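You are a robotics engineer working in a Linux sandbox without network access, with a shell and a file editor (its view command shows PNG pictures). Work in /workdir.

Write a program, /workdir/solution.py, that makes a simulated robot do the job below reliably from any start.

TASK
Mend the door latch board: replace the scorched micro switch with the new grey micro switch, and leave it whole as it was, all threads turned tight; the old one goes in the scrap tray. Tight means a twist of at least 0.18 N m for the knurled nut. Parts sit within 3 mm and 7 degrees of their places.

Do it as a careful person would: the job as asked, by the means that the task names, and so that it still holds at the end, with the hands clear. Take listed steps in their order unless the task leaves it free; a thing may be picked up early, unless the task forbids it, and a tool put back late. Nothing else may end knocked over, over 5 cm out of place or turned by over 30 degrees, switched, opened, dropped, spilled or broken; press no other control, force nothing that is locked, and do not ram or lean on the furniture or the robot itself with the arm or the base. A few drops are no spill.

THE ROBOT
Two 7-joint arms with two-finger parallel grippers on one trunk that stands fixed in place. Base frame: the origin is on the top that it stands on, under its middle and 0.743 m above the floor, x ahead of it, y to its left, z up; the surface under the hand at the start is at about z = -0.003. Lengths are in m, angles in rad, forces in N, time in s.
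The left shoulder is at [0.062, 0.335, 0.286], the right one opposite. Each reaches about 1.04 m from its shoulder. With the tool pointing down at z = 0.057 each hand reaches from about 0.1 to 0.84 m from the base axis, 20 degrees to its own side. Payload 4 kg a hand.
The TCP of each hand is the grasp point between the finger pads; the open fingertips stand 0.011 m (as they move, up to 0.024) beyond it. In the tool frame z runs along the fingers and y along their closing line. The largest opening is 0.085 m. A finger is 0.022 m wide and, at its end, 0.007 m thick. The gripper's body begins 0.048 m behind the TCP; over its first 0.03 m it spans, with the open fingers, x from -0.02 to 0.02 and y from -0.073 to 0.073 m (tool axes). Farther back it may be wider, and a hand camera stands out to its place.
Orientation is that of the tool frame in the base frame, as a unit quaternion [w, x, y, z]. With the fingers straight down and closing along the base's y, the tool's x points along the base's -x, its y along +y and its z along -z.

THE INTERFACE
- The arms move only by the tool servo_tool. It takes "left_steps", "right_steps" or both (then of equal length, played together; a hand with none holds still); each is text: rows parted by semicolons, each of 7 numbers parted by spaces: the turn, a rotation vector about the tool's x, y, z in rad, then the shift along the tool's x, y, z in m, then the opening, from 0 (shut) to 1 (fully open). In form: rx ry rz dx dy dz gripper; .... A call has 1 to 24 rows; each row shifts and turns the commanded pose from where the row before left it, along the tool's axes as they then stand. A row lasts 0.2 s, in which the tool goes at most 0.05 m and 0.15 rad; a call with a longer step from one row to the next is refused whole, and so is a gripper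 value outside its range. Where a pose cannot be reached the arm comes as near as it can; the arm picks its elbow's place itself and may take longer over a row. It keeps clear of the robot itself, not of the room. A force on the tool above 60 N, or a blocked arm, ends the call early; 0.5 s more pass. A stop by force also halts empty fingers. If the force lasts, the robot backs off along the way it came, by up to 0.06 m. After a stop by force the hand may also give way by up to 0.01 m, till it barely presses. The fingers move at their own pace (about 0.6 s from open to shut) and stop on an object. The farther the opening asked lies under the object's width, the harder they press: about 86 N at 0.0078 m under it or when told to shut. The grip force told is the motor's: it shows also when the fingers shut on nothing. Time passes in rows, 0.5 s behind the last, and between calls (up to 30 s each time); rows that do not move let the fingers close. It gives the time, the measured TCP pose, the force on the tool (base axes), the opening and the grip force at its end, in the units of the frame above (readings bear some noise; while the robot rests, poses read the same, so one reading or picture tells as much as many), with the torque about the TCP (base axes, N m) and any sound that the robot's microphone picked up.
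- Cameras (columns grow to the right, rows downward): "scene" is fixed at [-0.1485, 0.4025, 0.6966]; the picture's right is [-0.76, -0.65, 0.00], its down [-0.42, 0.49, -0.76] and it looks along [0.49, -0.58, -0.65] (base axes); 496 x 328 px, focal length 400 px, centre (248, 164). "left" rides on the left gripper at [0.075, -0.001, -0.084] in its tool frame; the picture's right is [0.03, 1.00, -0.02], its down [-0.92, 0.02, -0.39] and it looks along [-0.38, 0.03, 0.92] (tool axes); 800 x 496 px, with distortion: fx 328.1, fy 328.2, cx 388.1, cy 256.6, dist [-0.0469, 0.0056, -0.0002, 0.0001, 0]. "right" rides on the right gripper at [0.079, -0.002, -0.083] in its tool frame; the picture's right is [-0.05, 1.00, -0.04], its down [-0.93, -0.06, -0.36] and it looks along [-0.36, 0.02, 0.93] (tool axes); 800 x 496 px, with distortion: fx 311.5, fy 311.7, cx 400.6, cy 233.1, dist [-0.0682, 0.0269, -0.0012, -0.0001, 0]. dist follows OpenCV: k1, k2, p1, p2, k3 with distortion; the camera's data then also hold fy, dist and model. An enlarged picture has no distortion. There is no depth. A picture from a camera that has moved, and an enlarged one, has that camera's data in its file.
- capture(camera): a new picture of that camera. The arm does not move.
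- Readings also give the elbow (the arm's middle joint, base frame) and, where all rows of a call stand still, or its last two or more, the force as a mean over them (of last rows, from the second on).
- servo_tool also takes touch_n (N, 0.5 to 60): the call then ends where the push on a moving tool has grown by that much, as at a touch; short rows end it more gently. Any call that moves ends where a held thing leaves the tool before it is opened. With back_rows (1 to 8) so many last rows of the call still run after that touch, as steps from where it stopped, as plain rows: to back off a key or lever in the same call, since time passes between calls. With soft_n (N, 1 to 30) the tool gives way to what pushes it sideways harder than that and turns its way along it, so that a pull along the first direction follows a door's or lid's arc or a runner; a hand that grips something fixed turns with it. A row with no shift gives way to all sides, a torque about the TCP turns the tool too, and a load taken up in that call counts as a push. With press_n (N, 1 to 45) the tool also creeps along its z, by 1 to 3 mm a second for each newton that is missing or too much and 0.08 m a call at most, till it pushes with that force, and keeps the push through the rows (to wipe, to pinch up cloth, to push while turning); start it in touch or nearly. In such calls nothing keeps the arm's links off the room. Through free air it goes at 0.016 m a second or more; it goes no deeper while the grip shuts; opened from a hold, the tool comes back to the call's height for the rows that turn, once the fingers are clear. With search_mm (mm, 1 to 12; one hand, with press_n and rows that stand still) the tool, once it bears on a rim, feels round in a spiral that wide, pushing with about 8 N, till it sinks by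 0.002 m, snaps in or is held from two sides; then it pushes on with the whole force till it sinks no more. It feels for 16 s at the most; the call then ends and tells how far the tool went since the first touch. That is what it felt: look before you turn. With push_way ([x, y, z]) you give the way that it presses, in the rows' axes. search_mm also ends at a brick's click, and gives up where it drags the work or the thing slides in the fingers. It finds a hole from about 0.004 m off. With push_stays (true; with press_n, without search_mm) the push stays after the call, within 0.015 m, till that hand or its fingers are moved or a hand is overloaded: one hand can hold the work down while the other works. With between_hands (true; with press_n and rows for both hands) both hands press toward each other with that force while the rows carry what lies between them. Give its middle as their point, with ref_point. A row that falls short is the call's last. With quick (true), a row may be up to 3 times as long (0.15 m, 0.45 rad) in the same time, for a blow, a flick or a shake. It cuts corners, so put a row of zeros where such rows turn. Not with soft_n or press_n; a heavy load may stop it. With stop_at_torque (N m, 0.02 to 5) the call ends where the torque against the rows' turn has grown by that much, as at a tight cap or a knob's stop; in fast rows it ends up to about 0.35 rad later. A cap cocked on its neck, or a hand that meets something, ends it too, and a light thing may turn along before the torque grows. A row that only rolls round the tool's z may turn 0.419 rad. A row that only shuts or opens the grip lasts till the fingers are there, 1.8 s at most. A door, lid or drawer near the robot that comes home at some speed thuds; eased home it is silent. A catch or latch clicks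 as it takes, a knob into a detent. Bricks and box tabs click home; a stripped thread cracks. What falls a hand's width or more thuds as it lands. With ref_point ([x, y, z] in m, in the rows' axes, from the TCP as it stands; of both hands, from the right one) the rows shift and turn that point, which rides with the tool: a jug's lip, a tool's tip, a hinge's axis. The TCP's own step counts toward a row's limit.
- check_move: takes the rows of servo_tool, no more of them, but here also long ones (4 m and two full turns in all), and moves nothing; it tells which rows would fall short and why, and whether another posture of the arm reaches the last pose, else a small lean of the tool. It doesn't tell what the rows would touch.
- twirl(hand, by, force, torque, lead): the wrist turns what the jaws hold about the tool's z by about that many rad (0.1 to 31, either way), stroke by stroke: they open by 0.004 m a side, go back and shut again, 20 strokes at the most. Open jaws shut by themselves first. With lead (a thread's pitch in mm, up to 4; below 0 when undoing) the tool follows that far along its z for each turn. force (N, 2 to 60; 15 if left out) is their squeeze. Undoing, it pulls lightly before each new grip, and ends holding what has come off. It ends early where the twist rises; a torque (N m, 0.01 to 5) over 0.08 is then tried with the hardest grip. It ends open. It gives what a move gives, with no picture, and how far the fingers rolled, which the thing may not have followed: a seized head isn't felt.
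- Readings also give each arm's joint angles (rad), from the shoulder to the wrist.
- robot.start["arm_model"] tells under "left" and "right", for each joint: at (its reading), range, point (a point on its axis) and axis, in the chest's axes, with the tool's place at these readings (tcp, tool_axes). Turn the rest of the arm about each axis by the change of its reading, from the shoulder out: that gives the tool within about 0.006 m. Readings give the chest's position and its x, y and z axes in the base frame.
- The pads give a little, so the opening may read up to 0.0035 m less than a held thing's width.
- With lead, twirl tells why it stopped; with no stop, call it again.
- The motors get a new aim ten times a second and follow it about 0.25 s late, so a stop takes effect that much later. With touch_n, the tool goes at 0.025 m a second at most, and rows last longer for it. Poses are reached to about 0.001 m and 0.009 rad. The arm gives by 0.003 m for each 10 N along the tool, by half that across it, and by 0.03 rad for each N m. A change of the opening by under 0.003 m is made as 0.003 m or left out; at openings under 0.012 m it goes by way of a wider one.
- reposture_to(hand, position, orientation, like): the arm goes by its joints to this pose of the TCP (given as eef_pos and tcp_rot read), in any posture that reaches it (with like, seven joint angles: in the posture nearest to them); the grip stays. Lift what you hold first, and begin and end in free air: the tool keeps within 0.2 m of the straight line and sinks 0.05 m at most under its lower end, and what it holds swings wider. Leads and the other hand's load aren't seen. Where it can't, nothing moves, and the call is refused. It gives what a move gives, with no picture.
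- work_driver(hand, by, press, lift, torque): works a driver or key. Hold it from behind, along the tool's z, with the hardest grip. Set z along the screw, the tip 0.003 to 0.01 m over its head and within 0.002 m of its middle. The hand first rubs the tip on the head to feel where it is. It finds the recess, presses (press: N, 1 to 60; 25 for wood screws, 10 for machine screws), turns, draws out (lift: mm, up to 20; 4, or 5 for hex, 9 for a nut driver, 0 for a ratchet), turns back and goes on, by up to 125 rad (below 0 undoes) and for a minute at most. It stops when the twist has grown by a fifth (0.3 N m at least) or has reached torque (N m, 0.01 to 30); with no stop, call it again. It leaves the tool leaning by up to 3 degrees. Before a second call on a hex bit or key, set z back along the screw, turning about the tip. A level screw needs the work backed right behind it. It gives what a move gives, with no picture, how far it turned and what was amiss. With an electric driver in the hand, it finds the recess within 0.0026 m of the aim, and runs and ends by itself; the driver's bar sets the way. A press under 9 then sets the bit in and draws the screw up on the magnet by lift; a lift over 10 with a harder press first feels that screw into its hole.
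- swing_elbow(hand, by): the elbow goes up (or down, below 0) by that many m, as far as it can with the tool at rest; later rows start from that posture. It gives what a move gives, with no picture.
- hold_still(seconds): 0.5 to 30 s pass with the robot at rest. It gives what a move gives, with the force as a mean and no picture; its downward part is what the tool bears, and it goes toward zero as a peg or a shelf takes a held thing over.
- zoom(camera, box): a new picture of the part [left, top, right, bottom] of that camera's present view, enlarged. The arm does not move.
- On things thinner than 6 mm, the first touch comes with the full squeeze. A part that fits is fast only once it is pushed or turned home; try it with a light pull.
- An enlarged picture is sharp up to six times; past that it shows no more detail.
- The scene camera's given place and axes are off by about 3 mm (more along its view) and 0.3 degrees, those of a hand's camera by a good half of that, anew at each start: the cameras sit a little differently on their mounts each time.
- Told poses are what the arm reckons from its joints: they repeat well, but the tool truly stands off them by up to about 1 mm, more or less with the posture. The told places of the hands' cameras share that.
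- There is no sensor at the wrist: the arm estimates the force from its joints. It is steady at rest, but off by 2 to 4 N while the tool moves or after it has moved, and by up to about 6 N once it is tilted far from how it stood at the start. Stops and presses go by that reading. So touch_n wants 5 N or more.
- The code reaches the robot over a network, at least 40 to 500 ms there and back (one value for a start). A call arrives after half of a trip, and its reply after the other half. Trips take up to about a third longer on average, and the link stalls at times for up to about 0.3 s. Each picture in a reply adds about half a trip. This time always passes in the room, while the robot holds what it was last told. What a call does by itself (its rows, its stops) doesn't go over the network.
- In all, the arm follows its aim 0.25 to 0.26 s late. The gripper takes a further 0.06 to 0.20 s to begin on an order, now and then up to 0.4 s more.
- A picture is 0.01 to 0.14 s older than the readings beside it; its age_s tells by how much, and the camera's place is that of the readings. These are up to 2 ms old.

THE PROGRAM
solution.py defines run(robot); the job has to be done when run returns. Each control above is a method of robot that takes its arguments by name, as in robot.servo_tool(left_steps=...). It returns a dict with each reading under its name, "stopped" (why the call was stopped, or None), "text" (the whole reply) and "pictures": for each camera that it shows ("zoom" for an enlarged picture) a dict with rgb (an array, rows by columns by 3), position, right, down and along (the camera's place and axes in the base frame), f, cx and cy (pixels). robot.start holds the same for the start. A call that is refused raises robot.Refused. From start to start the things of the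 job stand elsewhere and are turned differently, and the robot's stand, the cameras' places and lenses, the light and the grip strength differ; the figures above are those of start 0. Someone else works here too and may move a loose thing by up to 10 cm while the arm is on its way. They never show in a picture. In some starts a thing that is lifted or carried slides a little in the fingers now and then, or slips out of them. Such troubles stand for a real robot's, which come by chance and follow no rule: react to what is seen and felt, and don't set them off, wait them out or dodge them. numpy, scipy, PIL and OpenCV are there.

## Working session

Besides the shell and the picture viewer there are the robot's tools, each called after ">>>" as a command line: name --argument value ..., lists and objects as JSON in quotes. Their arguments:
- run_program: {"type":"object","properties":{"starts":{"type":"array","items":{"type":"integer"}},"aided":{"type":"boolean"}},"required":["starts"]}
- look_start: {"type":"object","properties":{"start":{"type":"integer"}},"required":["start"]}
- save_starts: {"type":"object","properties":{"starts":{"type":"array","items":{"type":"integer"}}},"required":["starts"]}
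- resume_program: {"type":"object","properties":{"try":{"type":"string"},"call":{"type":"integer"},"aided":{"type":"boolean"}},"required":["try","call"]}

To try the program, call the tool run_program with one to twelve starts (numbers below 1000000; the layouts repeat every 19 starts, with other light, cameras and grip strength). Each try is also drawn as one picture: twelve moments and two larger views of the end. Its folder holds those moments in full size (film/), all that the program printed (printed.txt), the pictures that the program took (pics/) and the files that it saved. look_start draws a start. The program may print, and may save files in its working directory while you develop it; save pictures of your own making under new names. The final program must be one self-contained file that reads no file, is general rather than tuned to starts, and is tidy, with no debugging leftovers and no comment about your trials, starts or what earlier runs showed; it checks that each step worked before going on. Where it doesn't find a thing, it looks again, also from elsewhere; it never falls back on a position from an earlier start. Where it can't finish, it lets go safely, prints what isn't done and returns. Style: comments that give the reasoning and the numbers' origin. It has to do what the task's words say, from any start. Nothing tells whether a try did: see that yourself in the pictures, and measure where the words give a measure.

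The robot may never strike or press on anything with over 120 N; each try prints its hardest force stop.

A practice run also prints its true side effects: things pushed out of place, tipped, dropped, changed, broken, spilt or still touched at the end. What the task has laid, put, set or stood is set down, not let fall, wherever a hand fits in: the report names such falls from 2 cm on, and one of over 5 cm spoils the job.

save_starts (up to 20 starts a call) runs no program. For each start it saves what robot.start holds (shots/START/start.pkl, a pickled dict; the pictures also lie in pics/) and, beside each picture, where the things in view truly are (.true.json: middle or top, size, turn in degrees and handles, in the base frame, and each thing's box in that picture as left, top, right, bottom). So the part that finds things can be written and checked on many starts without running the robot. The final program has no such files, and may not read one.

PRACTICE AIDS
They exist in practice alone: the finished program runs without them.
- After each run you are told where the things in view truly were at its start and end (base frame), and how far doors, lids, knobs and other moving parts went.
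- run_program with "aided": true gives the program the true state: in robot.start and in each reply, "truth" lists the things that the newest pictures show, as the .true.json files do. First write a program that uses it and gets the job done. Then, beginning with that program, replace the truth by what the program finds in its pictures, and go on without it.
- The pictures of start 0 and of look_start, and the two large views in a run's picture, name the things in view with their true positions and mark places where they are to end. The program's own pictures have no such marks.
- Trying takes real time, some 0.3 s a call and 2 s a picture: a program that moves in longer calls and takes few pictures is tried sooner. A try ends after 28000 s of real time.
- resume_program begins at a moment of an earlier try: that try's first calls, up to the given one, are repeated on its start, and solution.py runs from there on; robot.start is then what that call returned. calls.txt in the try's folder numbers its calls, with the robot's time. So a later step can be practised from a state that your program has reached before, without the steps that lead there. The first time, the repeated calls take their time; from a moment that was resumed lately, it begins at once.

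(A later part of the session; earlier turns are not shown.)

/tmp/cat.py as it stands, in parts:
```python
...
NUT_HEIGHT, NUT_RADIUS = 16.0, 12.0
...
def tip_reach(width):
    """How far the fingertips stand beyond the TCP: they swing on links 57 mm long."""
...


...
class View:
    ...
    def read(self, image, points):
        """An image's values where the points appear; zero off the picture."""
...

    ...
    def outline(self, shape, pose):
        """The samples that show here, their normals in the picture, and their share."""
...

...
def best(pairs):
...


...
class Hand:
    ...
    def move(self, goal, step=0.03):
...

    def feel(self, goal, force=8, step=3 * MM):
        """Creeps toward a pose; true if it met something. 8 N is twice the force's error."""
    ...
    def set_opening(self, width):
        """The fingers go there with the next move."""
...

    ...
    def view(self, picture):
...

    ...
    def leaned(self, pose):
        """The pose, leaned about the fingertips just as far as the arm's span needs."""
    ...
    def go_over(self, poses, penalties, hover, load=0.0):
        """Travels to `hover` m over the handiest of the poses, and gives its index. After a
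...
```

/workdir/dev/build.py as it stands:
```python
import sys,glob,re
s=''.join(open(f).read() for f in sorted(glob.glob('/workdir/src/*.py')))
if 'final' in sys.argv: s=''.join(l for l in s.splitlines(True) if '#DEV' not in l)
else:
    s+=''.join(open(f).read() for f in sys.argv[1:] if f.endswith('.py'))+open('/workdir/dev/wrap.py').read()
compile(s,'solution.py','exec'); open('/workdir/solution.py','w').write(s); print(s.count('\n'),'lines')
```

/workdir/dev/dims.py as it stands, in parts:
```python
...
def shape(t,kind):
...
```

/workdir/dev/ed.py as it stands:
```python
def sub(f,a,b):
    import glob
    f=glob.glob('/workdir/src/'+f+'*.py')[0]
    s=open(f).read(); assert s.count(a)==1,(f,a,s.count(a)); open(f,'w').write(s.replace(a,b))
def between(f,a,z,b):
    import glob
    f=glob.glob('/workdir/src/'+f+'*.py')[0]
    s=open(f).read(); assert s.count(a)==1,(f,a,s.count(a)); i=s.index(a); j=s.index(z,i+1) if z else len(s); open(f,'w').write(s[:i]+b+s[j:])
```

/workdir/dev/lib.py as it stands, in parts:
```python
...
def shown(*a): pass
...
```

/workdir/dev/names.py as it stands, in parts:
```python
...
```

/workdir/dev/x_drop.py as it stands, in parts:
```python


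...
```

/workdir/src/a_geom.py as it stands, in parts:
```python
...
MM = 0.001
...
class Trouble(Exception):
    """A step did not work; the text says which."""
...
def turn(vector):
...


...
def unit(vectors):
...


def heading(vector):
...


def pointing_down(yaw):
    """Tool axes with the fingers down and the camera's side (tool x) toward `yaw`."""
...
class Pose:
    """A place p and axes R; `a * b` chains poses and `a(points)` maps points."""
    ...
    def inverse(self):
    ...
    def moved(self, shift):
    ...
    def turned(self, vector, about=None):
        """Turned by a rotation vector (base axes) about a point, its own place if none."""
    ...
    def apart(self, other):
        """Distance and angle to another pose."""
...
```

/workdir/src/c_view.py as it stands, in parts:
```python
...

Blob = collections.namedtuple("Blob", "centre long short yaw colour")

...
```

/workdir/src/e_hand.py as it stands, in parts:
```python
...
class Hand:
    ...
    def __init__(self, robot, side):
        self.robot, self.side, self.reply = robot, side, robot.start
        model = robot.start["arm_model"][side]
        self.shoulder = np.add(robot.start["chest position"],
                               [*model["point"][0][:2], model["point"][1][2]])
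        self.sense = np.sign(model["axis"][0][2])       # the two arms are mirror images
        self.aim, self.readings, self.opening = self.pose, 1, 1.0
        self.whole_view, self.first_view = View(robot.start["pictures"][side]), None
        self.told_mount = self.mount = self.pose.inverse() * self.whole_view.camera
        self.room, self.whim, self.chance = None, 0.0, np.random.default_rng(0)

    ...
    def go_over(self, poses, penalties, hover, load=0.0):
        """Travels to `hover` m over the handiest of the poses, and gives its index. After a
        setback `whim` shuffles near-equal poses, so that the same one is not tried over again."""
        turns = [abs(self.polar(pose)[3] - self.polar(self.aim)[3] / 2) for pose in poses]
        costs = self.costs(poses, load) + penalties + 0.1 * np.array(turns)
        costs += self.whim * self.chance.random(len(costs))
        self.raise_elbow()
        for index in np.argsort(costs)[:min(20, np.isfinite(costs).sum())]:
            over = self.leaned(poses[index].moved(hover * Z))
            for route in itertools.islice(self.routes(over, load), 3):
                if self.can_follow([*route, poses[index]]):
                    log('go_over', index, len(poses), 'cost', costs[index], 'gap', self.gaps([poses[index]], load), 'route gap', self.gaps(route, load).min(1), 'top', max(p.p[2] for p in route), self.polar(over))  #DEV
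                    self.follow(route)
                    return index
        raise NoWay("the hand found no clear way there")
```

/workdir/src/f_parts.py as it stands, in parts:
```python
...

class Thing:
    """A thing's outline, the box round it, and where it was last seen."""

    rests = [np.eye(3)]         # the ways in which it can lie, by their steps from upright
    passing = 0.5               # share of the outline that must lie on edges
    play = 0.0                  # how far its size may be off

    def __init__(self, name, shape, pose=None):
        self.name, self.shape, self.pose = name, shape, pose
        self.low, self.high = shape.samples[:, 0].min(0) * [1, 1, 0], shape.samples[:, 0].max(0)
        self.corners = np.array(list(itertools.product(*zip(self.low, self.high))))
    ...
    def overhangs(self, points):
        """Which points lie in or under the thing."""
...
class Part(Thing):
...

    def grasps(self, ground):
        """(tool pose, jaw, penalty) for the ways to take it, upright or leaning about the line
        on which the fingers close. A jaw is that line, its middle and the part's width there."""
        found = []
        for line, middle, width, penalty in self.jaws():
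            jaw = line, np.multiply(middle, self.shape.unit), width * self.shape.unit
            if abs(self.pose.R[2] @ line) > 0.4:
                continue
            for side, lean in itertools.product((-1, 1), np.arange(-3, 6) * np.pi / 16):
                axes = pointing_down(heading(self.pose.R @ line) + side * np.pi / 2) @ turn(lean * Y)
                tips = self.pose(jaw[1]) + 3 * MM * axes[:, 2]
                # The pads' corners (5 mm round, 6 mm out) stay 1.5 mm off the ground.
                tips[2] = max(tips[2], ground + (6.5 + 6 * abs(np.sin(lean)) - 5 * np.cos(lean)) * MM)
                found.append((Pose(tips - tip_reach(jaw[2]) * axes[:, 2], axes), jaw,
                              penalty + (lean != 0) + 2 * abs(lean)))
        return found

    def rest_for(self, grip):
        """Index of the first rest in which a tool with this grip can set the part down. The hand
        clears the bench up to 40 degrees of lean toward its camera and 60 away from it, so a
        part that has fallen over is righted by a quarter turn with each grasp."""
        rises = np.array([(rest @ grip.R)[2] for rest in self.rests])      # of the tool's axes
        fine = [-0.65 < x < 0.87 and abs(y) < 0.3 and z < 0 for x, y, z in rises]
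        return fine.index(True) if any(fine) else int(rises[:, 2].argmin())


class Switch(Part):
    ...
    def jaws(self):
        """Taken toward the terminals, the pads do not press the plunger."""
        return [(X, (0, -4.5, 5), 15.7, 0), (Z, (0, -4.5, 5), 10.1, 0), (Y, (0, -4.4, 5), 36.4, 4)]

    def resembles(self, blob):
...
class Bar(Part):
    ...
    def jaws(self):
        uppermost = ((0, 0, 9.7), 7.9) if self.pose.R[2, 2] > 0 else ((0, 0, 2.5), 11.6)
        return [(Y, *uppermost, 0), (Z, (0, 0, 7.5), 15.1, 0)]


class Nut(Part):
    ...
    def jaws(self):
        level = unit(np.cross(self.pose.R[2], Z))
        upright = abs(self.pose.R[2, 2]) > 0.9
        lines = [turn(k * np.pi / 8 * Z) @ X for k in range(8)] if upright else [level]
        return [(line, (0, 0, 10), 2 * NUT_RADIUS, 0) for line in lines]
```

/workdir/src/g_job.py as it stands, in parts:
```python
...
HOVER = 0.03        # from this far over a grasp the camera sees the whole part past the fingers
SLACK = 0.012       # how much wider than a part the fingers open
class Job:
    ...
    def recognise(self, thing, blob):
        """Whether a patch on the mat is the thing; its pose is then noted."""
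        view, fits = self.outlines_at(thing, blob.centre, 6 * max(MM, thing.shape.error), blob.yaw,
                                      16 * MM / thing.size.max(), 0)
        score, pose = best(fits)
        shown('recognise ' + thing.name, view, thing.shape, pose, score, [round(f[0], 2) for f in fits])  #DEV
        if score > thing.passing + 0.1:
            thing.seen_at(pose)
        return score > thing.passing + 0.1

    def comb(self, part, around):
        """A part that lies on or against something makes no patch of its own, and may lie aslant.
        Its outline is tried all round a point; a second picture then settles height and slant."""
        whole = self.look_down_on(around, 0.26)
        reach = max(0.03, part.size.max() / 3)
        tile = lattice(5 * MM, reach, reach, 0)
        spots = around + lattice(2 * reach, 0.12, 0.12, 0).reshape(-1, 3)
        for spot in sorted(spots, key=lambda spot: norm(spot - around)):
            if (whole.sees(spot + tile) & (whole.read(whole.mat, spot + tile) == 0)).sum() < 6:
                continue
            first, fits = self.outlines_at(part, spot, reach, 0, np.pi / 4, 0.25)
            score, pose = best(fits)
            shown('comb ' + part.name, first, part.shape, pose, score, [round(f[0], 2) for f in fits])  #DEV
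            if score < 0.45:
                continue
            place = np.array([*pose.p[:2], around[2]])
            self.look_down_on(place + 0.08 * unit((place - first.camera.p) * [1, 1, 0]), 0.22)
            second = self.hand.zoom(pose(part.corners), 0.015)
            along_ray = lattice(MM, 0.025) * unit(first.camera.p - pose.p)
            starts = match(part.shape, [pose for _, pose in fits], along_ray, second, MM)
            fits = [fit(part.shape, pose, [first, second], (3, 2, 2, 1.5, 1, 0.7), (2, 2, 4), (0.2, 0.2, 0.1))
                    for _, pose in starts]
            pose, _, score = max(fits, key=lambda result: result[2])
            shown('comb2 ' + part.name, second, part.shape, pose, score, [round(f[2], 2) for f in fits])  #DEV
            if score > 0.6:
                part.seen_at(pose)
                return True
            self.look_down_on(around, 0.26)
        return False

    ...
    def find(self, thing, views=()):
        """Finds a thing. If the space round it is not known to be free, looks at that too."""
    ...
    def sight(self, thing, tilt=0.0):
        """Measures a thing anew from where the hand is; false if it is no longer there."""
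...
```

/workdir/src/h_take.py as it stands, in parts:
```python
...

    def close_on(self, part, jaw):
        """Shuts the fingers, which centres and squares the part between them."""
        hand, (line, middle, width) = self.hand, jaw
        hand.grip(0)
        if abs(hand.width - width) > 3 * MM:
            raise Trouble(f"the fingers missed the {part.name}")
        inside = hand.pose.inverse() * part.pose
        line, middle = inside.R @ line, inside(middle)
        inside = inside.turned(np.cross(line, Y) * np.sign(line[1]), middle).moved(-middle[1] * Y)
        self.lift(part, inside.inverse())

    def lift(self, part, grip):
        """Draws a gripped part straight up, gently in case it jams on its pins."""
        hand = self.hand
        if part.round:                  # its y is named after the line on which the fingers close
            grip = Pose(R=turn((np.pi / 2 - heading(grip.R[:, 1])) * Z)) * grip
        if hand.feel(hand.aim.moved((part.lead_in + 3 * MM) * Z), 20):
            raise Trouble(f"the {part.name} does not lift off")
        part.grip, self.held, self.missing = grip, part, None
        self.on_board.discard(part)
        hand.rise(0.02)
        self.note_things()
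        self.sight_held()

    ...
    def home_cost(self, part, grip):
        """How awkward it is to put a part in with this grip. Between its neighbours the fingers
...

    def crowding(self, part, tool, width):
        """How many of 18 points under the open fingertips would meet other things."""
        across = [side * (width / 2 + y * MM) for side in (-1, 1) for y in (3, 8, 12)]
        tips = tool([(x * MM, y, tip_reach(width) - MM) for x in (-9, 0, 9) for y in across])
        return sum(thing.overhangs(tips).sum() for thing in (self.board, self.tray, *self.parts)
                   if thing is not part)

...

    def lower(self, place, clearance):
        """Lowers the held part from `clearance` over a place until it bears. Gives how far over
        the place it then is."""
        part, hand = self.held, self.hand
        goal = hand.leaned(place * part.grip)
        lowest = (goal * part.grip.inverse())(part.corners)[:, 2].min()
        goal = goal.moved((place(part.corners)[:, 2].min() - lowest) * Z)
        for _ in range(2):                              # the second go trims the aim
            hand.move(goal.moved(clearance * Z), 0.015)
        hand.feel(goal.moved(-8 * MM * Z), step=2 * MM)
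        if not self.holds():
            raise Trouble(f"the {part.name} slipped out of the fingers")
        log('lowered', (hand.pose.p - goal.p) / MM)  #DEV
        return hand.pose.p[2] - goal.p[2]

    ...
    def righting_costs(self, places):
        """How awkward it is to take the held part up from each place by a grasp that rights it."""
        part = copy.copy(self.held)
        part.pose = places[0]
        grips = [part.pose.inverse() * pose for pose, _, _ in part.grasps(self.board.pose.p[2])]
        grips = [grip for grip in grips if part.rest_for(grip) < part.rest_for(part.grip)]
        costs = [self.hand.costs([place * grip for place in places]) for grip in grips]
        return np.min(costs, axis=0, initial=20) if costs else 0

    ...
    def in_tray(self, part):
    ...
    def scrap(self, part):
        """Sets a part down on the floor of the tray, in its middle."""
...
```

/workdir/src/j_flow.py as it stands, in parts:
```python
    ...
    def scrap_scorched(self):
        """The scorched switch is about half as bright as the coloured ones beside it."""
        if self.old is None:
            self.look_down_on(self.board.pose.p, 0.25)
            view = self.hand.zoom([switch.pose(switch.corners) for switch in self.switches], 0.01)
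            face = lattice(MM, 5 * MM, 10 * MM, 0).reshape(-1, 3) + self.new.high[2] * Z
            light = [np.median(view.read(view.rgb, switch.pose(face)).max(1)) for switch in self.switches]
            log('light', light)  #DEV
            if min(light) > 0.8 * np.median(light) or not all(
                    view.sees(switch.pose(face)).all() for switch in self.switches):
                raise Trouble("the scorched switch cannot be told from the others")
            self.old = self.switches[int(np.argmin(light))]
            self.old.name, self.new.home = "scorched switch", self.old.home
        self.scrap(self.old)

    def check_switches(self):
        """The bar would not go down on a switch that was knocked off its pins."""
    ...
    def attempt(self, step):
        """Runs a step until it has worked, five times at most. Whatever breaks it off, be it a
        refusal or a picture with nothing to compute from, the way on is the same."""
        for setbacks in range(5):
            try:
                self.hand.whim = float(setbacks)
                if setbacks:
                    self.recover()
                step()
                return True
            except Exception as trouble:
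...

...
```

View /workdir/dev/m.png

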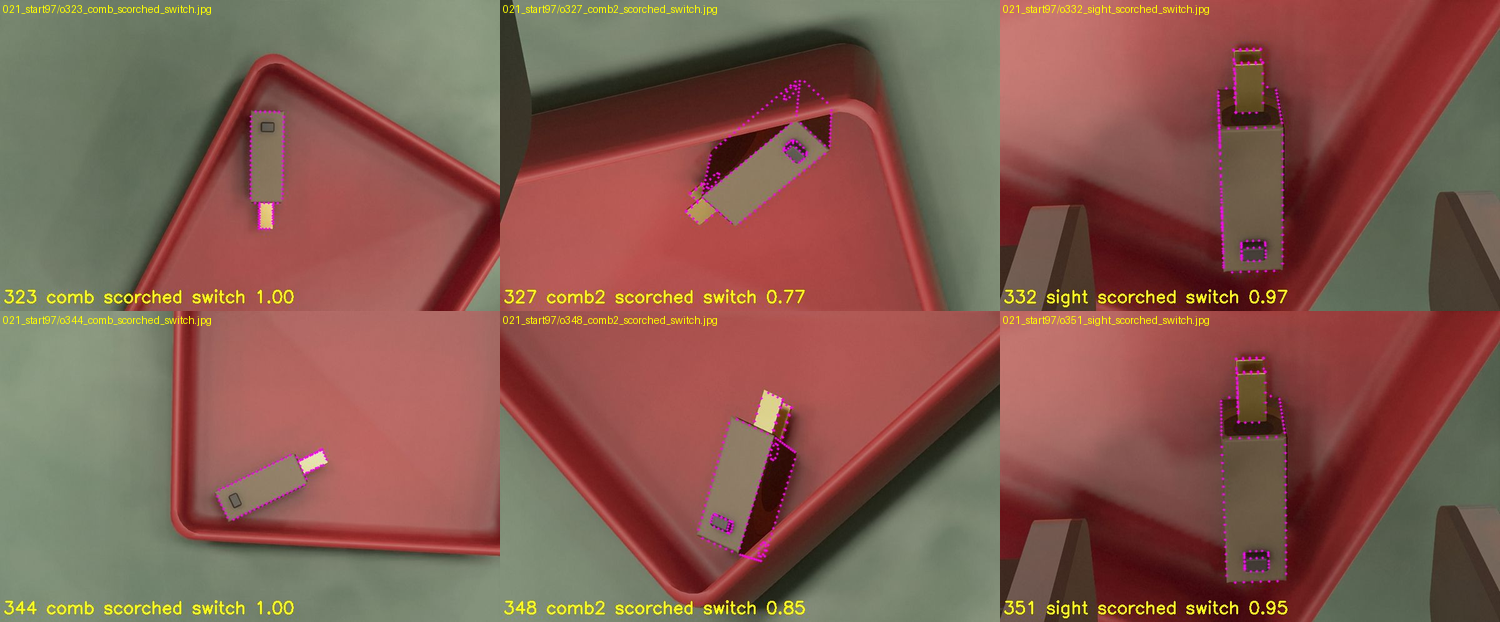

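```bash
cd /workdir && python3 - <<'E'
exec(open('/workdir/dev/ed.py').read())
sub('f_','''

class Thing:''','''
# A way for the fingers to close on a part: along which of its lines, round which point, on what
# width, how far to either side the pads may sit (all in mm), and what speaks against it.
Jaw = collections.namedtuple("Jaw", "line middle width leeway penalty")


class Thing:''')
between('f_','''    def grasps(self, ground):''','''    def rest_for''','''    def grasps(self):
        """(tool pose, jaw, penalty) for the ways to take it, upright or leaning about the line
        on which the fingers close."""
        ground, size, found = self.pose(self.corners)[:, 2].min(), self.shape.unit, []
        for jaw, side, lean in itertools.product(self.jaws(), (-1, 1), np.arange(-3, 6) * np.pi / 16):
            line = self.pose.R @ jaw.line
            if abs(line[2]) > 0.72:
                continue
            axes = pointing_down(heading(line) + side * np.pi / 2) @ turn(lean * Y)
            tips = self.pose(np.multiply(jaw.middle, size)) + 3 * MM * axes[:, 2]
            # The pads' corners (5 mm round, 6 mm out) stay 1.5 mm off the ground.
            tips[2] = max(tips[2], ground + (6.5 + 6 * abs(np.sin(lean)) - 5 * np.cos(lean)) * MM)
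            found.append((Pose(tips - tip_reach(jaw.width * size) * axes[:, 2], axes), jaw,
                          jaw.penalty + (lean != 0) + 2 * abs(lean) + 30 * line[2] ** 2))
        return found

''')
sub('f_','''        return [(X, (0, -4.5, 5), 15.7, 0), (Z, (0, -4.5, 5), 10.1, 0), (Y, (0, -4.4, 5), 36.4, 4)]
''','''        middle = (0, -4.5, 5)
        return [Jaw(X, middle, 15.7, 13, 0), Jaw(Z, middle, 10.1, 13, 0), Jaw(Y, middle, 36.4, 6, 4)]
''')
sub('f_',"[(Y, *uppermost, 0), (Z, (0, 0, 7.5), 15.1, 0)]","[Jaw(Y, *uppermost, 36, 0), Jaw(Z, (0, 0, 7.5), 15.1, 36, 0)]")
sub('f_',"[(line, (0, 0, 10), 2 * NUT_RADIUS, 0) for line in lines]","[Jaw(line, (0, 0, 10), 2 * NUT_RADIUS, 5, 0) for line in lines]")
between('h_','''    def close_on(self''','''    def lift(''','''    def close_on(self, part, jaw):
        """Shuts the fingers, which centres and squares the part between them."""
        hand, size = self.hand, part.shape.unit
        hand.grip(0)
        if abs(hand.width - jaw.width * size) > 3 * MM:
            raise Trouble(f"the fingers missed the {part.name}")
        inside = hand.pose.inverse() * part.pose
        line, middle = inside.R @ jaw.line, inside(np.multiply(jaw.middle, size))
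        inside = inside.turned(np.cross(line, Y) * np.sign(line[1]), middle).moved(-middle[1] * Y)
        self.lift(part, inside.inverse())

''')
between('h_','''    def crowding(self''','''    def lower(''','''    def make_room(self, part, tool, jaw):
        """Where other things are in the fingers' way, they open less or sit to one side.
        Gives a penalty, the tool's pose and the opening."""
        others = [thing for thing in (self.board, self.tray, *self.parts) if thing is not part]
        aside, options = jaw.leeway * part.shape.unit * unit(tool.R[:, 0] * [1, 1, 0]), []
        for share, slack in itertools.product((0, 0.5, -0.5, 1, -1), (SLACK, 5 * MM)):
            pose, opening = tool.moved(share * aside), jaw.width * part.shape.unit + slack
            tips = pose([(x * MM, side * (opening / 2 + y * MM), tip_reach(opening) - MM)
                         for side in (-1, 1) for x in (-11, -4, 4, 11) for y in (0, 4, 8)])
            met = sum(thing.overhangs(tips).sum() for thing in others)
            options.append((2 * abs(share) + (slack < SLACK) + 8 * (met > 0) + 2 * met, pose, opening))
            if not met:
                break
        return min(options, key=lambda option: option[0])

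    def take(self, part, homeward=False):
        """Picks a part up, if `homeward` by a grasp with which it can be put in."""
        hand = self.hand
        for _ in range(3):
            poses, penalties, choices = [], [], []
            for pose, jaw, penalty in part.grasps():
                crowding, pose, opening = self.make_room(part, pose, jaw)
                poses.append(hand.leaned(pose))
                grip = part.pose.inverse() * poses[-1]
                if homeward:            # a second grasp costs 5, a further quarter turn 10 more
                    penalty += min(self.home_cost(part, grip), 5) + 10 * min(part.rest_for(grip), 2)
                penalties.append(penalty + crowding + 100 * pose.apart(poses[-1])[1] ** 2)
                choices.append((grip, jaw, opening))
            hand.set_opening(max(opening for _, _, opening in choices))
            grip, jaw, opening = choices[hand.go_over(poses, penalties, HOVER)]
            if self.sight(part):
                break
            self.find(part)
        else:
            raise Trouble(f"the {part.name} is never where it was seen")
        goal = part.pose * grip
        hand.set_opening(opening)
        hand.move(goal.moved(0.02 * Z))
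        self.missing = part
        if hand.feel(goal) and hand.pose.apart(goal)[0] > 5 * MM:
            raise Trouble(f"the fingers met something over the {part.name}")
        self.close_on(part, jaw)

''')
sub('h_',"part.grasps(self.board.pose.p[2])]","part.grasps()]")
sub('g_','''        score, pose = best(fits)
        shown('recognise''','''        score, pose = likeliest(thing.shape, fits, view)
        shown('recognise''')
sub('g_','''            pose, _, score = max(fits, key=lambda result: result[2])
            shown('comb2''','''            score, pose = likeliest(part.shape, [(score, pose) for pose, _, score in fits], second)
            shown('comb2''')
sub('c_','''Blob = collections''','''def likeliest(shape, fits, view):
    """Of (score, pose) pairs, the one that explains most: a part's plain side has so few edges
    that they would all be found on its other side too."""
    return max(fits, key=lambda pair: (pair[0] - 0.4) * len(view.outline(shape, pair[1])[0]))


Blob = collections''')
sub('j_','''        self.scrap(self.old)

    def check_switches''','''        # One that has slipped into the tray is set down anew, unless it cannot be got at.
        if self.hand.setbacks < 4 or not self.in_tray(self.old):
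            self.scrap(self.old)

    def check_switches''')
sub('j_','''        for setbacks in range(5):
            try:
                self.hand.whim = float(setbacks)
''','''        for setbacks in range(9):
            self.hand.setbacks = setbacks
            try:
''')
sub('j_',"five times at most","nine times at most")
sub('e_',"self.room, self.whim, self.chance = None, 0.0,","self.room, self.setbacks, self.chance = None, 0,")
sub('e_',"costs += self.whim * self.chance.random(len(costs))","costs += min(self.setbacks, 5) * self.chance.random(len(costs))")
sub('e_','''After a
        setback `whim` shuffles near-equal poses, so that the same one is not tried over again."""''','''After
        setbacks, near-equal poses are shuffled, so that the same one is not tried over again."""''')
E
python3 dev/build.py dev/x_drop.py && python3 dev/names.py; grep "recognise keeper" runs/021_*/log.txt | cut -c1-200
```

```text
1865 lines
undefined set() attrs set() unused {'__getattr__', '_', 'n', '__mul__', '__call__'}
runs/021_start95/log.txt:    recognise keeper bar score 0.94 [0.146 -0.146 0.003] [0.94 0.94 0.59 0.61 0.53 0.53 0.2 0.2 0.09 0.09] ERR [-0 0.2 -0.1] yaw -102.1/-102.0 tilt 100.3/100
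runs/021_start96/log.txt:    recognise keeper bar score 0.85 [0.153 -0.157 0.002] [0.85 0.85 0.5 0.5 0.6 0.59 0.49 0.49 0.05 0.05] ERR [-0 -0.3 -0.3] yaw 96.4/-84.0 tilt 100.3/100
runs/021_start97/log.txt:    recognise keeper bar score 0.92 [0.372 -0.199 0.015] [0.81 0.81 0.92 0.92 0.35 0.34 0.31 0.31 0.12 0.12] ERR [1.6 -3.1 -0.8] yaw -74.6/-74.0 tilt 180.0/0
```

>>> run_program --starts '[97,100,104,105,107,108]' --aided true

```text
start 97: the program ran to its end; ended at 951 s after 598 calls; force stops 0; side effects: latch nut1 on the floor; picture: runs/022_start97/film.png
truly, at the start (base frame, m): cam lever middle [0.241, -0.104, 0.022], turned -49.0 degrees; cam lever middle [0.302, -0.175, 0.022], turned -49.0 degrees; red micro switch middle [0.199, -0.123, 0.021], turned -139.0 degrees; grey micro switch middle [0.237, 0.016, 0.005], turned 111.0 degrees; blue micro switch middle [0.262, -0.196, 0.021], turned -139.0 degrees; keeper bar middle [0.233, -0.156, 0.034], turned -49.0 degrees; knurled nut middle [0.18, -0.094, 0.04], turned 89.0 degrees; knurled nut middle [0.286, -0.218, 0.039], turned 128.0 degrees; scorched micro switch middle [0.23, -0.16, 0.021], turned -139.0 degrees; latch scrap top [0.113, 0.088, 0.004], turned -41.0 degrees; travel mug middle [0.405, -0.331, 0.088], turned -105.0 degrees; latch leaflet middle [0.509, -0.024, 0.128], turned -38.0 degrees
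truly, at the end (base frame, m): cam lever middle [0.241, -0.104, 0.022], turned -49.0 degrees; cam lever middle [0.302, -0.175, 0.022], turned -49.0 degrees; red micro switch middle [0.199, -0.123, 0.021], turned -139.0 degrees; grey micro switch middle [0.231, -0.16, 0.021], turned -139.0 degrees; blue micro switch middle [0.262, -0.196, 0.021], turned -139.0 degrees; keeper bar middle [0.234, -0.156, 0.034], turned -49.0 degrees; knurled nut middle [0.286, -0.218, 0.044], turned -56.0 degrees; scorched micro switch middle [0.112, 0.086, 0.009], turned -104.0 degrees; latch scrap top [0.111, 0.086, 0.004], turned -43.0 degrees; latch leaflet middle [0.509, -0.024, 0.128], turned -38.0 degrees
Setback: drop keeper bar
Setback: drop scorched switch
Setback: drop new switch
Setback: drop second nut
Setback: the fingers met something over the second nut
The board is mended.

start 100: the program ran to its end; ended at 987 s after 577 calls; force stops 0; side effects: none; picture: runs/022_start100/film.png
truly, at the start (base frame, m): cam lever middle [0.203, -0.163, 0.023], turned -91.0 degrees; cam lever middle [0.201, -0.265, 0.023], turned -91.0 degrees; red micro switch middle [0.155, -0.149, 0.022], turned 179.0 degrees; grey micro switch middle [0.199, -0.387, 0.005], turned -170.0 degrees; blue micro switch middle [0.153, -0.253, 0.022], turned 179.0 degrees; keeper bar middle [0.159, -0.2, 0.036], turned -91.0 degrees; knurled nut middle [0.161, -0.111, 0.043], turned 132.0 degrees; knurled nut middle [0.157, -0.288, 0.042], turned -91.0 degrees; scorched micro switch middle [0.154, -0.201, 0.022], turned 179.0 degrees; latch scrap top [0.24, 0.075, 0.003], turned -85.0 degrees; latte mug middle [0.52, -0.603, 0.067], turned -168.0 degrees; latch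 leaflet middle [0.481, -0.226, 0.13], turned -96.0 degrees; scrap tray middle [0.24, 0.075, 0.012], turned -85.0 degrees; switch carton middle [0.54, 0.266, 0.036], turned -43.0 degrees
truly, at the end (base frame, m): cam lever middle [0.203, -0.163, 0.023], turned -91.0 degrees; cam lever middle [0.201, -0.265, 0.023], turned -91.0 degrees; red micro switch middle [0.155, -0.15, 0.022], turned 179.0 degrees; grey micro switch middle [0.153, -0.201, 0.022], turned 179.0 degrees; blue micro switch middle [0.152, -0.253, 0.022], turned 179.0 degrees; keeper bar middle [0.158, -0.199, 0.036], turned -91.0 degrees; knurled nut middle [0.06, -0.2, 0.008], turned -72.0 degrees; scorched micro switch middle [0.241, 0.076, 0.009], turned -175.0 degrees; latch scrap top [0.24, 0.075, 0.003], turned -85.0 degrees; latch leaflet middle [0.481, -0.226, 0.13], turned -96.0 degrees; scrap tray middle [0.24, 0.075, 0.012], turned -85.0 degrees
Setback: drop keeper bar
Setback: drop scorched switch
Setback: drop scorched switch
Setback: drop first nut
Setback: the arm fell short of its aim
Setback: the arm fell short of its aim
Setback: the arm fell short of its aim
Setback: the arm fell short of its aim
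Setback: the arm fell short of its aim
Setback: the arm fell short of its aim
Setback: the arm fell short of its aim
Setback: the arm fell short of its aim
Not done: put on the first nut; put on the second nut; tighten the second nut; tighten the first nut; see that the old switch lies in the tray; take the hand away

start 104: the program ran to its end; ended at 1545 s after 795 calls; force stops 0; side effects: none; picture: runs/022_start104/film.png
truly, at the start (base frame, m): cam lever middle [0.265, -0.175, 0.02], turned -91.0 degrees; cam lever middle [0.263, -0.264, 0.02], turned -91.0 degrees; red micro switch middle [0.223, -0.163, 0.02], turned 179.0 degrees; grey micro switch middle [0.342, -0.175, 0.004], turned -151.0 degrees; blue micro switch middle [0.221, -0.253, 0.02], turned 179.0 degrees; keeper bar middle [0.226, -0.207, 0.032], turned -91.0 degrees; knurled nut middle [0.228, -0.13, 0.037], turned -145.0 degrees; knurled nut middle [0.224, -0.285, 0.037], turned -91.0 degrees; scorched micro switch middle [0.222, -0.208, 0.02], turned 179.0 degrees; latch scrap top [0.302, 0.051, 0.003], turned -87.0 degrees; cleaner bottle middle [0.511, -0.483, 0.125], turned 164.0 degrees; latch leaflet middle [0.531, -0.112, 0.134], turned -100.0 degrees; latte mug middle [0.197, -0.513, 0.067], turned 120.0 degrees; scrap tray middle [0.302, 0.051, 0.013], turned -87.0 degrees
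truly, at the end (base frame, m): 
Setback: drop first nut
Setback: stopped in row 4 (left hand): the held thing left the tool; the commanded pose is now the measured one
Setback: drop new switch
Setback: drop new switch
Setback: drop new switch
Setback: drop keeper bar
Setback: the second nut slipped out of the fingers
The board is mended.

start 105: the program ran to its end; ended at 1184 s after 650 calls; force stops 0; side effects: none; picture: runs/022_start105/film.png
truly, at the start (base frame, m): cam lever middle [0.281, -0.008, 0.014], turned -86.0 degrees; cam lever middle [0.287, -0.095, 0.014], turned -86.0 degrees; red micro switch middle [0.239, 0.0, 0.013], turned -176.0 degrees; grey micro switch middle [0.319, 0.062, -0.001], turned 90.0 degrees; blue micro switch middle [0.246, -0.088, 0.013], turned -176.0 degrees; keeper bar middle [0.246, -0.043, 0.026], turned -86.0 degrees; knurled nut middle [0.24, 0.033, 0.03], turned -86.0 degrees; knurled nut middle [0.252, -0.119, 0.03], turned -86.0 degrees; scorched micro switch middle [0.242, -0.044, 0.013], turned -176.0 degrees; latch scrap top [0.304, 0.226, -0.002], turned -100.0 degrees; latch leaflet middle [0.493, -0.143, 0.13], turned -94.0 degrees; scrap tray middle [0.304, 0.226, 0.007], turned -100.0 degrees; cleaner bottle middle [0.5, -0.505, 0.12], turned -131.0 degrees; switch carton middle [0.537, 0.457, 0.031], turned -21.0 degrees
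truly, at the end (base frame, m): cam lever middle [0.281, -0.008, 0.014], turned -82.0 degrees; cam lever middle [0.287, -0.095, 0.014], turned -86.0 degrees; red micro switch middle [0.247, 0.003, 0.013], turned 5.0 degrees; grey micro switch middle [0.393, 0.074, -0.001], turned 95.0 degrees; blue micro switch middle [0.25, -0.042, 0.013], turned 5.0 degrees; keeper bar middle [0.247, -0.042, 0.026], turned -86.0 degrees; knurled nut middle [0.24, 0.033, 0.034], turned 9.0 degrees; knurled nut middle [0.252, -0.119, 0.034], turned -32.0 degrees; scorched micro switch middle [0.307, 0.225, 0.002], turned -160.0 degrees; latch scrap top [0.304, 0.226, -0.002], turned -100.0 degrees; scrap tray middle [0.304, 0.226, 0.007], turned -100.0 degrees
Setback: drop first nut
Setback: drop second nut
Setback: drop new switch
Setback: drop new switch
Setback: drop keeper bar
Setback: the second nut does not lift off
The board is mended.

start 107: the program ran to its end; ended at 728 s after 406 calls; force stops 0; side effects: none; picture: runs/022_start107/film.png
truly, at the start (base frame, m): cam lever middle [0.401, 0.057, 0.021], turned -174.0 degrees; cam lever middle [0.312, 0.047, 0.021], turned -174.0 degrees; red micro switch middle [0.408, 0.1, 0.02], turned 96.0 degrees; grey micro switch middle [0.546, 0.052, 0.005], turned 175.0 degrees; blue micro switch middle [0.318, 0.09, 0.02], turned 96.0 degrees; keeper bar middle [0.364, 0.091, 0.032], turned -174.0 degrees; knurled nut middle [0.442, 0.099, 0.039], turned -152.0 degrees; knurled nut middle [0.287, 0.083, 0.037], turned -174.0 degrees; scorched micro switch middle [0.363, 0.095, 0.02], turned 96.0 degrees; latch scrap top [0.644, 0.06, 0.004], turned -168.0 degrees; latch leaflet middle [0.488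, -0.172, 0.135], turned -167.0 degrees; scrap tray middle [0.644, 0.06, 0.013], turned -168.0 degrees
truly, at the end (base frame, m): cam lever middle [0.401, 0.057, 0.021], turned -174.0 degrees; cam lever middle [0.312, 0.047, 0.021], turned -174.0 degrees; red micro switch middle [0.408, 0.1, 0.02], turned 96.0 degrees; grey micro switch middle [0.363, 0.096, 0.02], turned 96.0 degrees; blue micro switch middle [0.318, 0.09, 0.02], turned 96.0 degrees; keeper bar middle [0.365, 0.091, 0.032], turned -174.0 degrees; knurled nut middle [0.442, 0.099, 0.042], turned -157.0 degrees; knurled nut middle [0.287, 0.083, 0.042], turned 89.0 degrees; scorched micro switch middle [0.645, 0.06, 0.012], turned -78.0 degrees; latch scrap top [0.645, 0.059, 0.004], turned -168.0 degrees
Setback: drop second nut
Setback: drop keeper bar
Setback: drop scorched switch
Setback: the fingers met something over the scorched switch
The board is mended.

start 108: the program ran to its end; ended at 608 s after 400 calls; force stops 0; side effects: none; picture: runs/022_start108/film.png
truly, at the start (base frame, m): cam lever middle [0.287, 0.117, 0.022], turned -141.0 degrees; cam lever middle [0.213, 0.058, 0.022], turned -141.0 degrees; red micro switch middle [0.269, 0.16, 0.021], turned 129.0 degrees; grey micro switch middle [0.392, 0.138, 0.005], turned -90.0 degrees; blue micro switch middle [0.193, 0.099, 0.021], turned 129.0 degrees; keeper bar middle [0.235, 0.127, 0.034], turned -141.0 degrees; knurled nut middle [0.299, 0.179, 0.041], turned -60.0 degrees; knurled nut middle [0.17, 0.075, 0.039], turned -141.0 degrees; scorched micro switch middle [0.231, 0.13, 0.021], turned 129.0 degrees; latch scrap top [0.48, 0.232, 0.004], turned -139.0 degrees; latch leaflet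 middle [0.408, -0.076, 0.132], turned -141.0 degrees; scrap tray middle [0.48, 0.232, 0.013], turned -139.0 degrees; tumbler middle [0.651, 0.319, 0.046], turned 145.0 degrees
truly, at the end (base frame, m): cam lever middle [0.287, 0.117, 0.022], turned -141.0 degrees; cam lever middle [0.213, 0.058, 0.022], turned -141.0 degrees; red micro switch middle [0.269, 0.16, 0.021], turned 129.0 degrees; grey micro switch middle [0.231, 0.13, 0.021], turned 129.0 degrees; blue micro switch middle [0.193, 0.099, 0.021], turned 129.0 degrees; keeper bar middle [0.235, 0.127, 0.034], turned -141.0 degrees; knurled nut middle [0.299, 0.179, 0.045], turned -78.0 degrees; knurled nut middle [0.17, 0.075, 0.045], turned -114.0 degrees; scorched micro switch middle [0.48, 0.232, 0.009], turned 162.0 degrees; latch scrap top [0.48, 0.232, 0.004], turned -139.0 degrees; latch leaflet middle [0.408, -0.076, 0.132], turned -141.0 degrees; scrap tray middle [0.48, 0.232, 0.013], turned -139.0 degrees
Setback: drop first nut
Setback: drop keeper bar
The board is mended.
```

```bash
cd /workdir && f(){ grep "DROPPED\|recogn\|comb\|SETB\|sight\|held" runs/022_start$1/log.txt | grep -v "'drop" | sed 's/\[[0-9. ]\{30,\}\]//' | cut -c5-150; }; echo == 105; f 105 | awk '/DROPPED new/{c++} c>=2' | head -40; echo == 100; awk '/DROPPED first/{c++} c>=1' runs/022_start100/log.txt | head -24 | cut -c1-200
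```

```text
== 105
DROPPED new switch [0.245 -0.012 0.102]
comb new switch score 0.98 [0.261 -0.02 0.009]  ERR [0.4 -0.4 0.6] yaw 63.7/64.0 tilt 2.7/0
comb2 new switch score 0.84 [0.261 -0.019 0.009]  ERR [0.5 -0.1 0.3] yaw 63.6/64.0 tilt 2.1/0
sight new switch score 1.00 [0.261 -0.019 0.009] [0.17 0.31 0.07] ERR [0.6 0.2 0.4] yaw 63.8/64.0 tilt 2.1/0
held new switch score 0.99 [0.262 -0.019 0.037] [-0.35 0.62 0.05] [0 -0.02 -0] ERR [-0.1 -0.6 -0.4] yaw 64.3/65.0 tilt 0.2/0
held new switch score 1.00 [0.084 -0.101 0.023] [0.08 0.05 -0.17] [0 -0 -0] ERR [-0.2 0.7 0.1] yaw 154.7/155.0 tilt 0.3/0
sight new switch score 0.99 [0.084 -0.101 -0.006] [-0.62 0.39 0.52] ERR [-0.2 -0.3 -0.3] yaw 154.1/154.0 tilt 0.0/0
sight new switch score 0.99 [0.084 -0.101 -0.006] [-0.11 -0.09 -0.42] ERR [-0.3 -0.4 -0.7] yaw 154.1/154.0 tilt 0.0/0
held new switch score 0.98 [0.084 -0.102 0.022] [-0.02 0.05 -0.23] [0 -0 0.01] ERR [-0.2 0.3 -1] yaw 153.5/154.0 tilt 0.1/0
held new switch score 0.99 [0.247 -0.043 0.039] [0.05 -0.01 -0.05] [0 0 -0] ERR [-0.3 0.2 -0.3] yaw -175.6/-175.0 tilt 0.2/0
sight new switch score 0.98 [0.247 -0.043 0.008] [0.67 -0.45 0.24] ERR [-0.4 -0.5 -0.1] yaw -175.9/-176.0 tilt 0.1/0
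sight switch score 0.03 [0.245 0.002 0.008] [1.8 0.28 -0.02] ERR [-2.3 44.6 0] yaw -172.7/-176.0 tilt 0.4/0
comb switch score 0.32 [0.264 0.003 0.018]  ERR [26.4 50.2 4.1] yaw -116.0/-176.0 tilt 91.2/0
comb switch score 0.49 [0.291 -0.012 0.003]  ERR [42.4 35.4 -11.1] yaw -103.9/-176.0 tilt 95.0/0
comb2 switch score 0.42 [0.287 -0.012 0.018]  ERR [44.7 36.1 0.6] yaw -81.8/-176.0 tilt 171.7/0
comb switch score 0.67 [0.247 -0.043 0.009]  ERR [8.1 2 0.6] yaw 4.8/-176.0 tilt 3.0/0
comb2 switch score 0.69 [0.247 -0.043 0.009]  ERR [8 2 0.7] yaw 4.4/-176.0 tilt 1.7/0
sight switch score 0.57 [0.247 -0.043 0.009] [0.03 -0.07 -0.07] ERR [8 1.9 0.6] yaw 4.3/-176.0 tilt 1.7/0
held switch score 0.45 [0.247 -0.043 0.038] [-0.9 0.39 0.1] [-0 -0.02 -0] ERR [8 0.8 0.4] yaw 4.5/-176.0 tilt 0.6/0
held switch score 0.57 [0.243 0 0.039] [-0.16 -1.28 0.19] [-0 -0 0] ERR [-7.9 -2.1 -0.1] yaw -175.8/4.0 tilt 0.0/0
sight switch score 0.56 [0.243 0.002 0.008] [0.11 -0.14 -0.12] ERR [-8.1 -2.5 -0.1] yaw -175.3/5.0 tilt 0.3/0
sight switch score 0.99 [0.249 -0.087 0.008] [-0.15 0.05 0.04] ERR [-0.6 -0.4 0.1] yaw -175.8/-176.0 tilt 0.3/0
sight new switch score 0.07 [0.246 -0.043 0.008] [-0.25 0.25 -0.14] ERR [-3.6 43.7 -0.3] yaw -174.5/-176.0 tilt 0.0/0
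comb new switch score 0.31 [0.268 -0.01 0.018]  ERR [27.2 -13.1 3.2] yaw 12.5/5.0 tilt 79.7/0
comb new switch score 0.65 [0.25 -0.087 0.009]  ERR [8.1 2.2 0.5] yaw 4.9/-176.0 tilt 2.9/0
comb2 new switch score 0.67 [0.25 -0.087 0.009]  ERR [7.9 2.2 0.6] yaw 4.5/-176.0 tilt 0.9/0
sight new switch score 0.58 [0.25 -0.087 0.009] [-0.11 0.09 -0.19] ERR [7.8 2.3 0.4] yaw 4.3/-176.0 tilt 0.9/0
held new switch score 0.57 [0.249 -0.086 0.038] [-1.01 -0.77 -0.08] [0 -0.01 -0.01] ERR [8.4 2.9 -0.6] yaw 5.2/-175.0 tilt 0.3/0
held new switch score 0.56 [0.246 -0.043 0.04] [0.01 -0.05 -0] [0 0 -0] ERR [-7.7 -2 -0.7] yaw -175.5/5.0 tilt 0.4/0
sight new switch score 0.62 [0.246 -0.043 0.008] [-0.31 -0.12 0.09] ERR [-7.9 -2 0] yaw -175.4/5.0 tilt 0.4/0
sight keeper bar score 0.85 [0.14 -0.061 -0.007] [-0.04 0.05 0.1] ERR [-0.3 -0 -0.7] yaw -85.7/-86.0 tilt 0.0/0
held keeper bar score 0.79 [0.14 -0.061 0.031] [-0.41 0 -0.25] [0 -0 0] ERR [0.2 0 -0.7] yaw -85.8/-86.0 tilt 0.1/1
DROPPED keeper bar [0.246 -0.044 0.088]
comb keeper bar score 0.61 [0.221 -0.038 0.016]  ERR [52.6 18.2 16.4] yaw 94.2/-85.0 tilt 95.9/100
comb2 keeper bar score 0.41 [0.295 -0.029 0.014]  ERR [113.1 26.4 13.4] yaw -86.8/-85.0 tilt 102.5/100
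comb keeper bar score 0.75 [0.168 -0.051 0.002]  ERR [-0.2 5.2 1.6] yaw 96.1/-85.0 tilt 100.2/100
comb2 keeper bar score 0.83 [0.168 -0.056 -0]  ERR [-0.3 0.4 -0.5] yaw 94.9/-85.0 tilt 98.9/100
sight keeper bar score 0.86 [0.167 -0.056 -0.001] [-0.43 -0.16 -0.31] ERR [-0.8 0.2 -0.9] yaw -85.1/-85.0 tilt 98.9/100
held keeper bar score 0.55 [0.168 -0.056 0.036] [-0.5 -0 -0.33] [0 0.03 0.01] ERR [-0.3 0.3 -1.1] yaw -85.5/-85.0 tilt 90.0/87
held keeper bar score 0.71 [0.332 0.152 0.365] [0.13 -0.11 -0.42] [0 0.01 -0] ERR [0.1 -0.8 -0.7] yaw 90.1/90.0 tilt 104.6/103
== 100
    DROPPED first nut [0.16 -0.11 0.102]
    SETBACK Trouble('drop first nut') attempt><lambda>>fit_in>go_over>_follow2
464 t792 servo l 3 0.00  [160.1 -110.4 102.3] F [-0.3 1.2 1.3] Tz -0.18 w 0.0 42.5 q3,7 [0.31 -0.33] el [0.07 0.09 0.63] 
465 t793 servo l 2 0.14  [160.1 -110.4 102.2] F [-0.4 1.6 1.2] Tz -0.17 w 0.0121 0.0 q3,7 [0.31 -0.33] el [0.07 0.09 0.63] 
466 t794 servo l 4 0.14  [159.9 -110.7 132.9] F [-1 0.4 0.2] Tz -0.14 w 0.0121 0.1 q3,7 [0.32 -0.35] el [0.07 0.11 0.64] 
    go_over 60 135 cost 0.155 gap [0.135 0.086] route gap [0.082 0.086] top 0.2026 [0.385 -1.338 0.203 -0.009 -0.001 -0.15]
468 t797 servo l 11 1.00  [148.7 -43.7 202.4] F [-0.8 0.2 0] Tz 0.05 w 0.0852 0.0 q3,7 [0.23 0.1] el [0.07 0.24 0.7] 
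    go_over 105 135 cost 0.1996 gap [0.094 0.069] route gap [0.094 0.069] top 0.2025 [0.449 -1.496 0.163 1.649 0.15 0.012]
471 t802 servo l 18 1.00  [93.4 -117.2 162.5] F [-0.5 -0.2 -0.7] Tz -0.15 w 0.0852 0.1 q3,7 [0.56 -1.54] el [-0.02 0.13 0.65] 
    comb first nut score 0.65 [0.148 -0.141 0.029] [0.6 0.64 0.65 0.63 0.53 0.54 0.47 0.48 0.23 0.22] ERR [96.2 58.9 20.7] yaw 6.0/-72.0 tilt 91.8/0
    go_over 30 135 cost 0.2786 gap [0.049 0.05] route gap [0.049 0.038] top 0.1626 [0.518 -1.353 0.123 -1.113 -0.135 -0.066]
475 t812 servo l 24 1.00  [172.3 -175.3 162.7] F [-0.2 0.2 0.7] Tz -0.11 w 0.0852 0.1 q3,7 [-0.27 1.14] el [0.17 0.12 0.63] 
476 t813 servo l 3 1.00  [171.3 -175.5 122.2] F [0 -1 1.9] Tz -0.05 w 0.0852 0.0 q3,7 [-0.27 1.13] el [0.18 0.1 0.62] 
    comb2 first nut score 0.49 [0.171 -0.134 0.025] [0.49 0.49 0.42 0.42 0.27 0.22 0.3 0.32 0.21 0.21] ERR [102.8 66.1 15.8] yaw 179.8/-72.0 tilt 100.1/0
    go_over 75 135 cost 0.3062 gap [0.094 0.07] route gap [0.069 0.05] top 0.1626 [0.392 -1.422 0.163 0.575 0.082 -0.126]
480 t818 servo l 19 1.00  [118.6 -58.1 162.5] F [0 0.1 0] Tz -0.17 w 0.0852 0.1 q3,7 [0.25 -0.63] el [0.05 0.2 0.69] 
    comb first nut score 0.67 [0.17 -0.139 0.028] [0.65 0.67 0.5 0.49 0.38 0.34 0.27 0.29 0.22 0.26] ERR [100.9 61.5 20.2] yaw -45.6/-72.0 tilt 90.8/0
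    go_over 90 135 cost 0.1709 gap [0.049 0.039] route gap [0.049 0.039] top 0.1626 [0.525 -1.433 0.123 1.104 0.134 -0.067]
484 t828 servo l 9 1.00  [132.4 -190.3 122.1] F [0 -0.3 1.1] Tz -0.05 w 0.0852 0.0 q3,7 [0.37 -1.05] el [0.02 0.07 0.61] 
    comb2 first nut score 0.53 [0.147 -0.156 0.04] [0.51 0.51 0.53 0.51 0.31 0.32 0.26 0.25 0.24 0.24] ERR [95.6 44.7 32.4] yaw 21.7/-72.0 tilt 88.7/0
    go_over 90 135 cost 0.6169 gap [0.093 0.059] route gap [0.069 0.039] top 0.1626 [0.416 -1.479 0.163 1.132 0.136 -0.064]
488 t830 servo l 8 1.00  [98.2 -84.4 162.4] F [-0.1 -0.3 0.3] Tz 0.03 w 0.0852 0.0 q3,7 [0.42 -1.14] el [0.01 0.17 0.67] 
    comb first nut score 0.64 [0.111 -0.13 0.012] [0.64 0.64 0.15 0.15 0.18 0.19 0.08 0.24 0.11 0.11] ERR [59.6 69.8 3.3] yaw -173.6/-72.0 tilt 97.2/0
    go_over 105 135 cost 0.1646 gap [0.083 0.046] route gap [0.083 0.037] top 0.1626 [0.486 -1.756 0.123 1.638 0.15 0.01]
```

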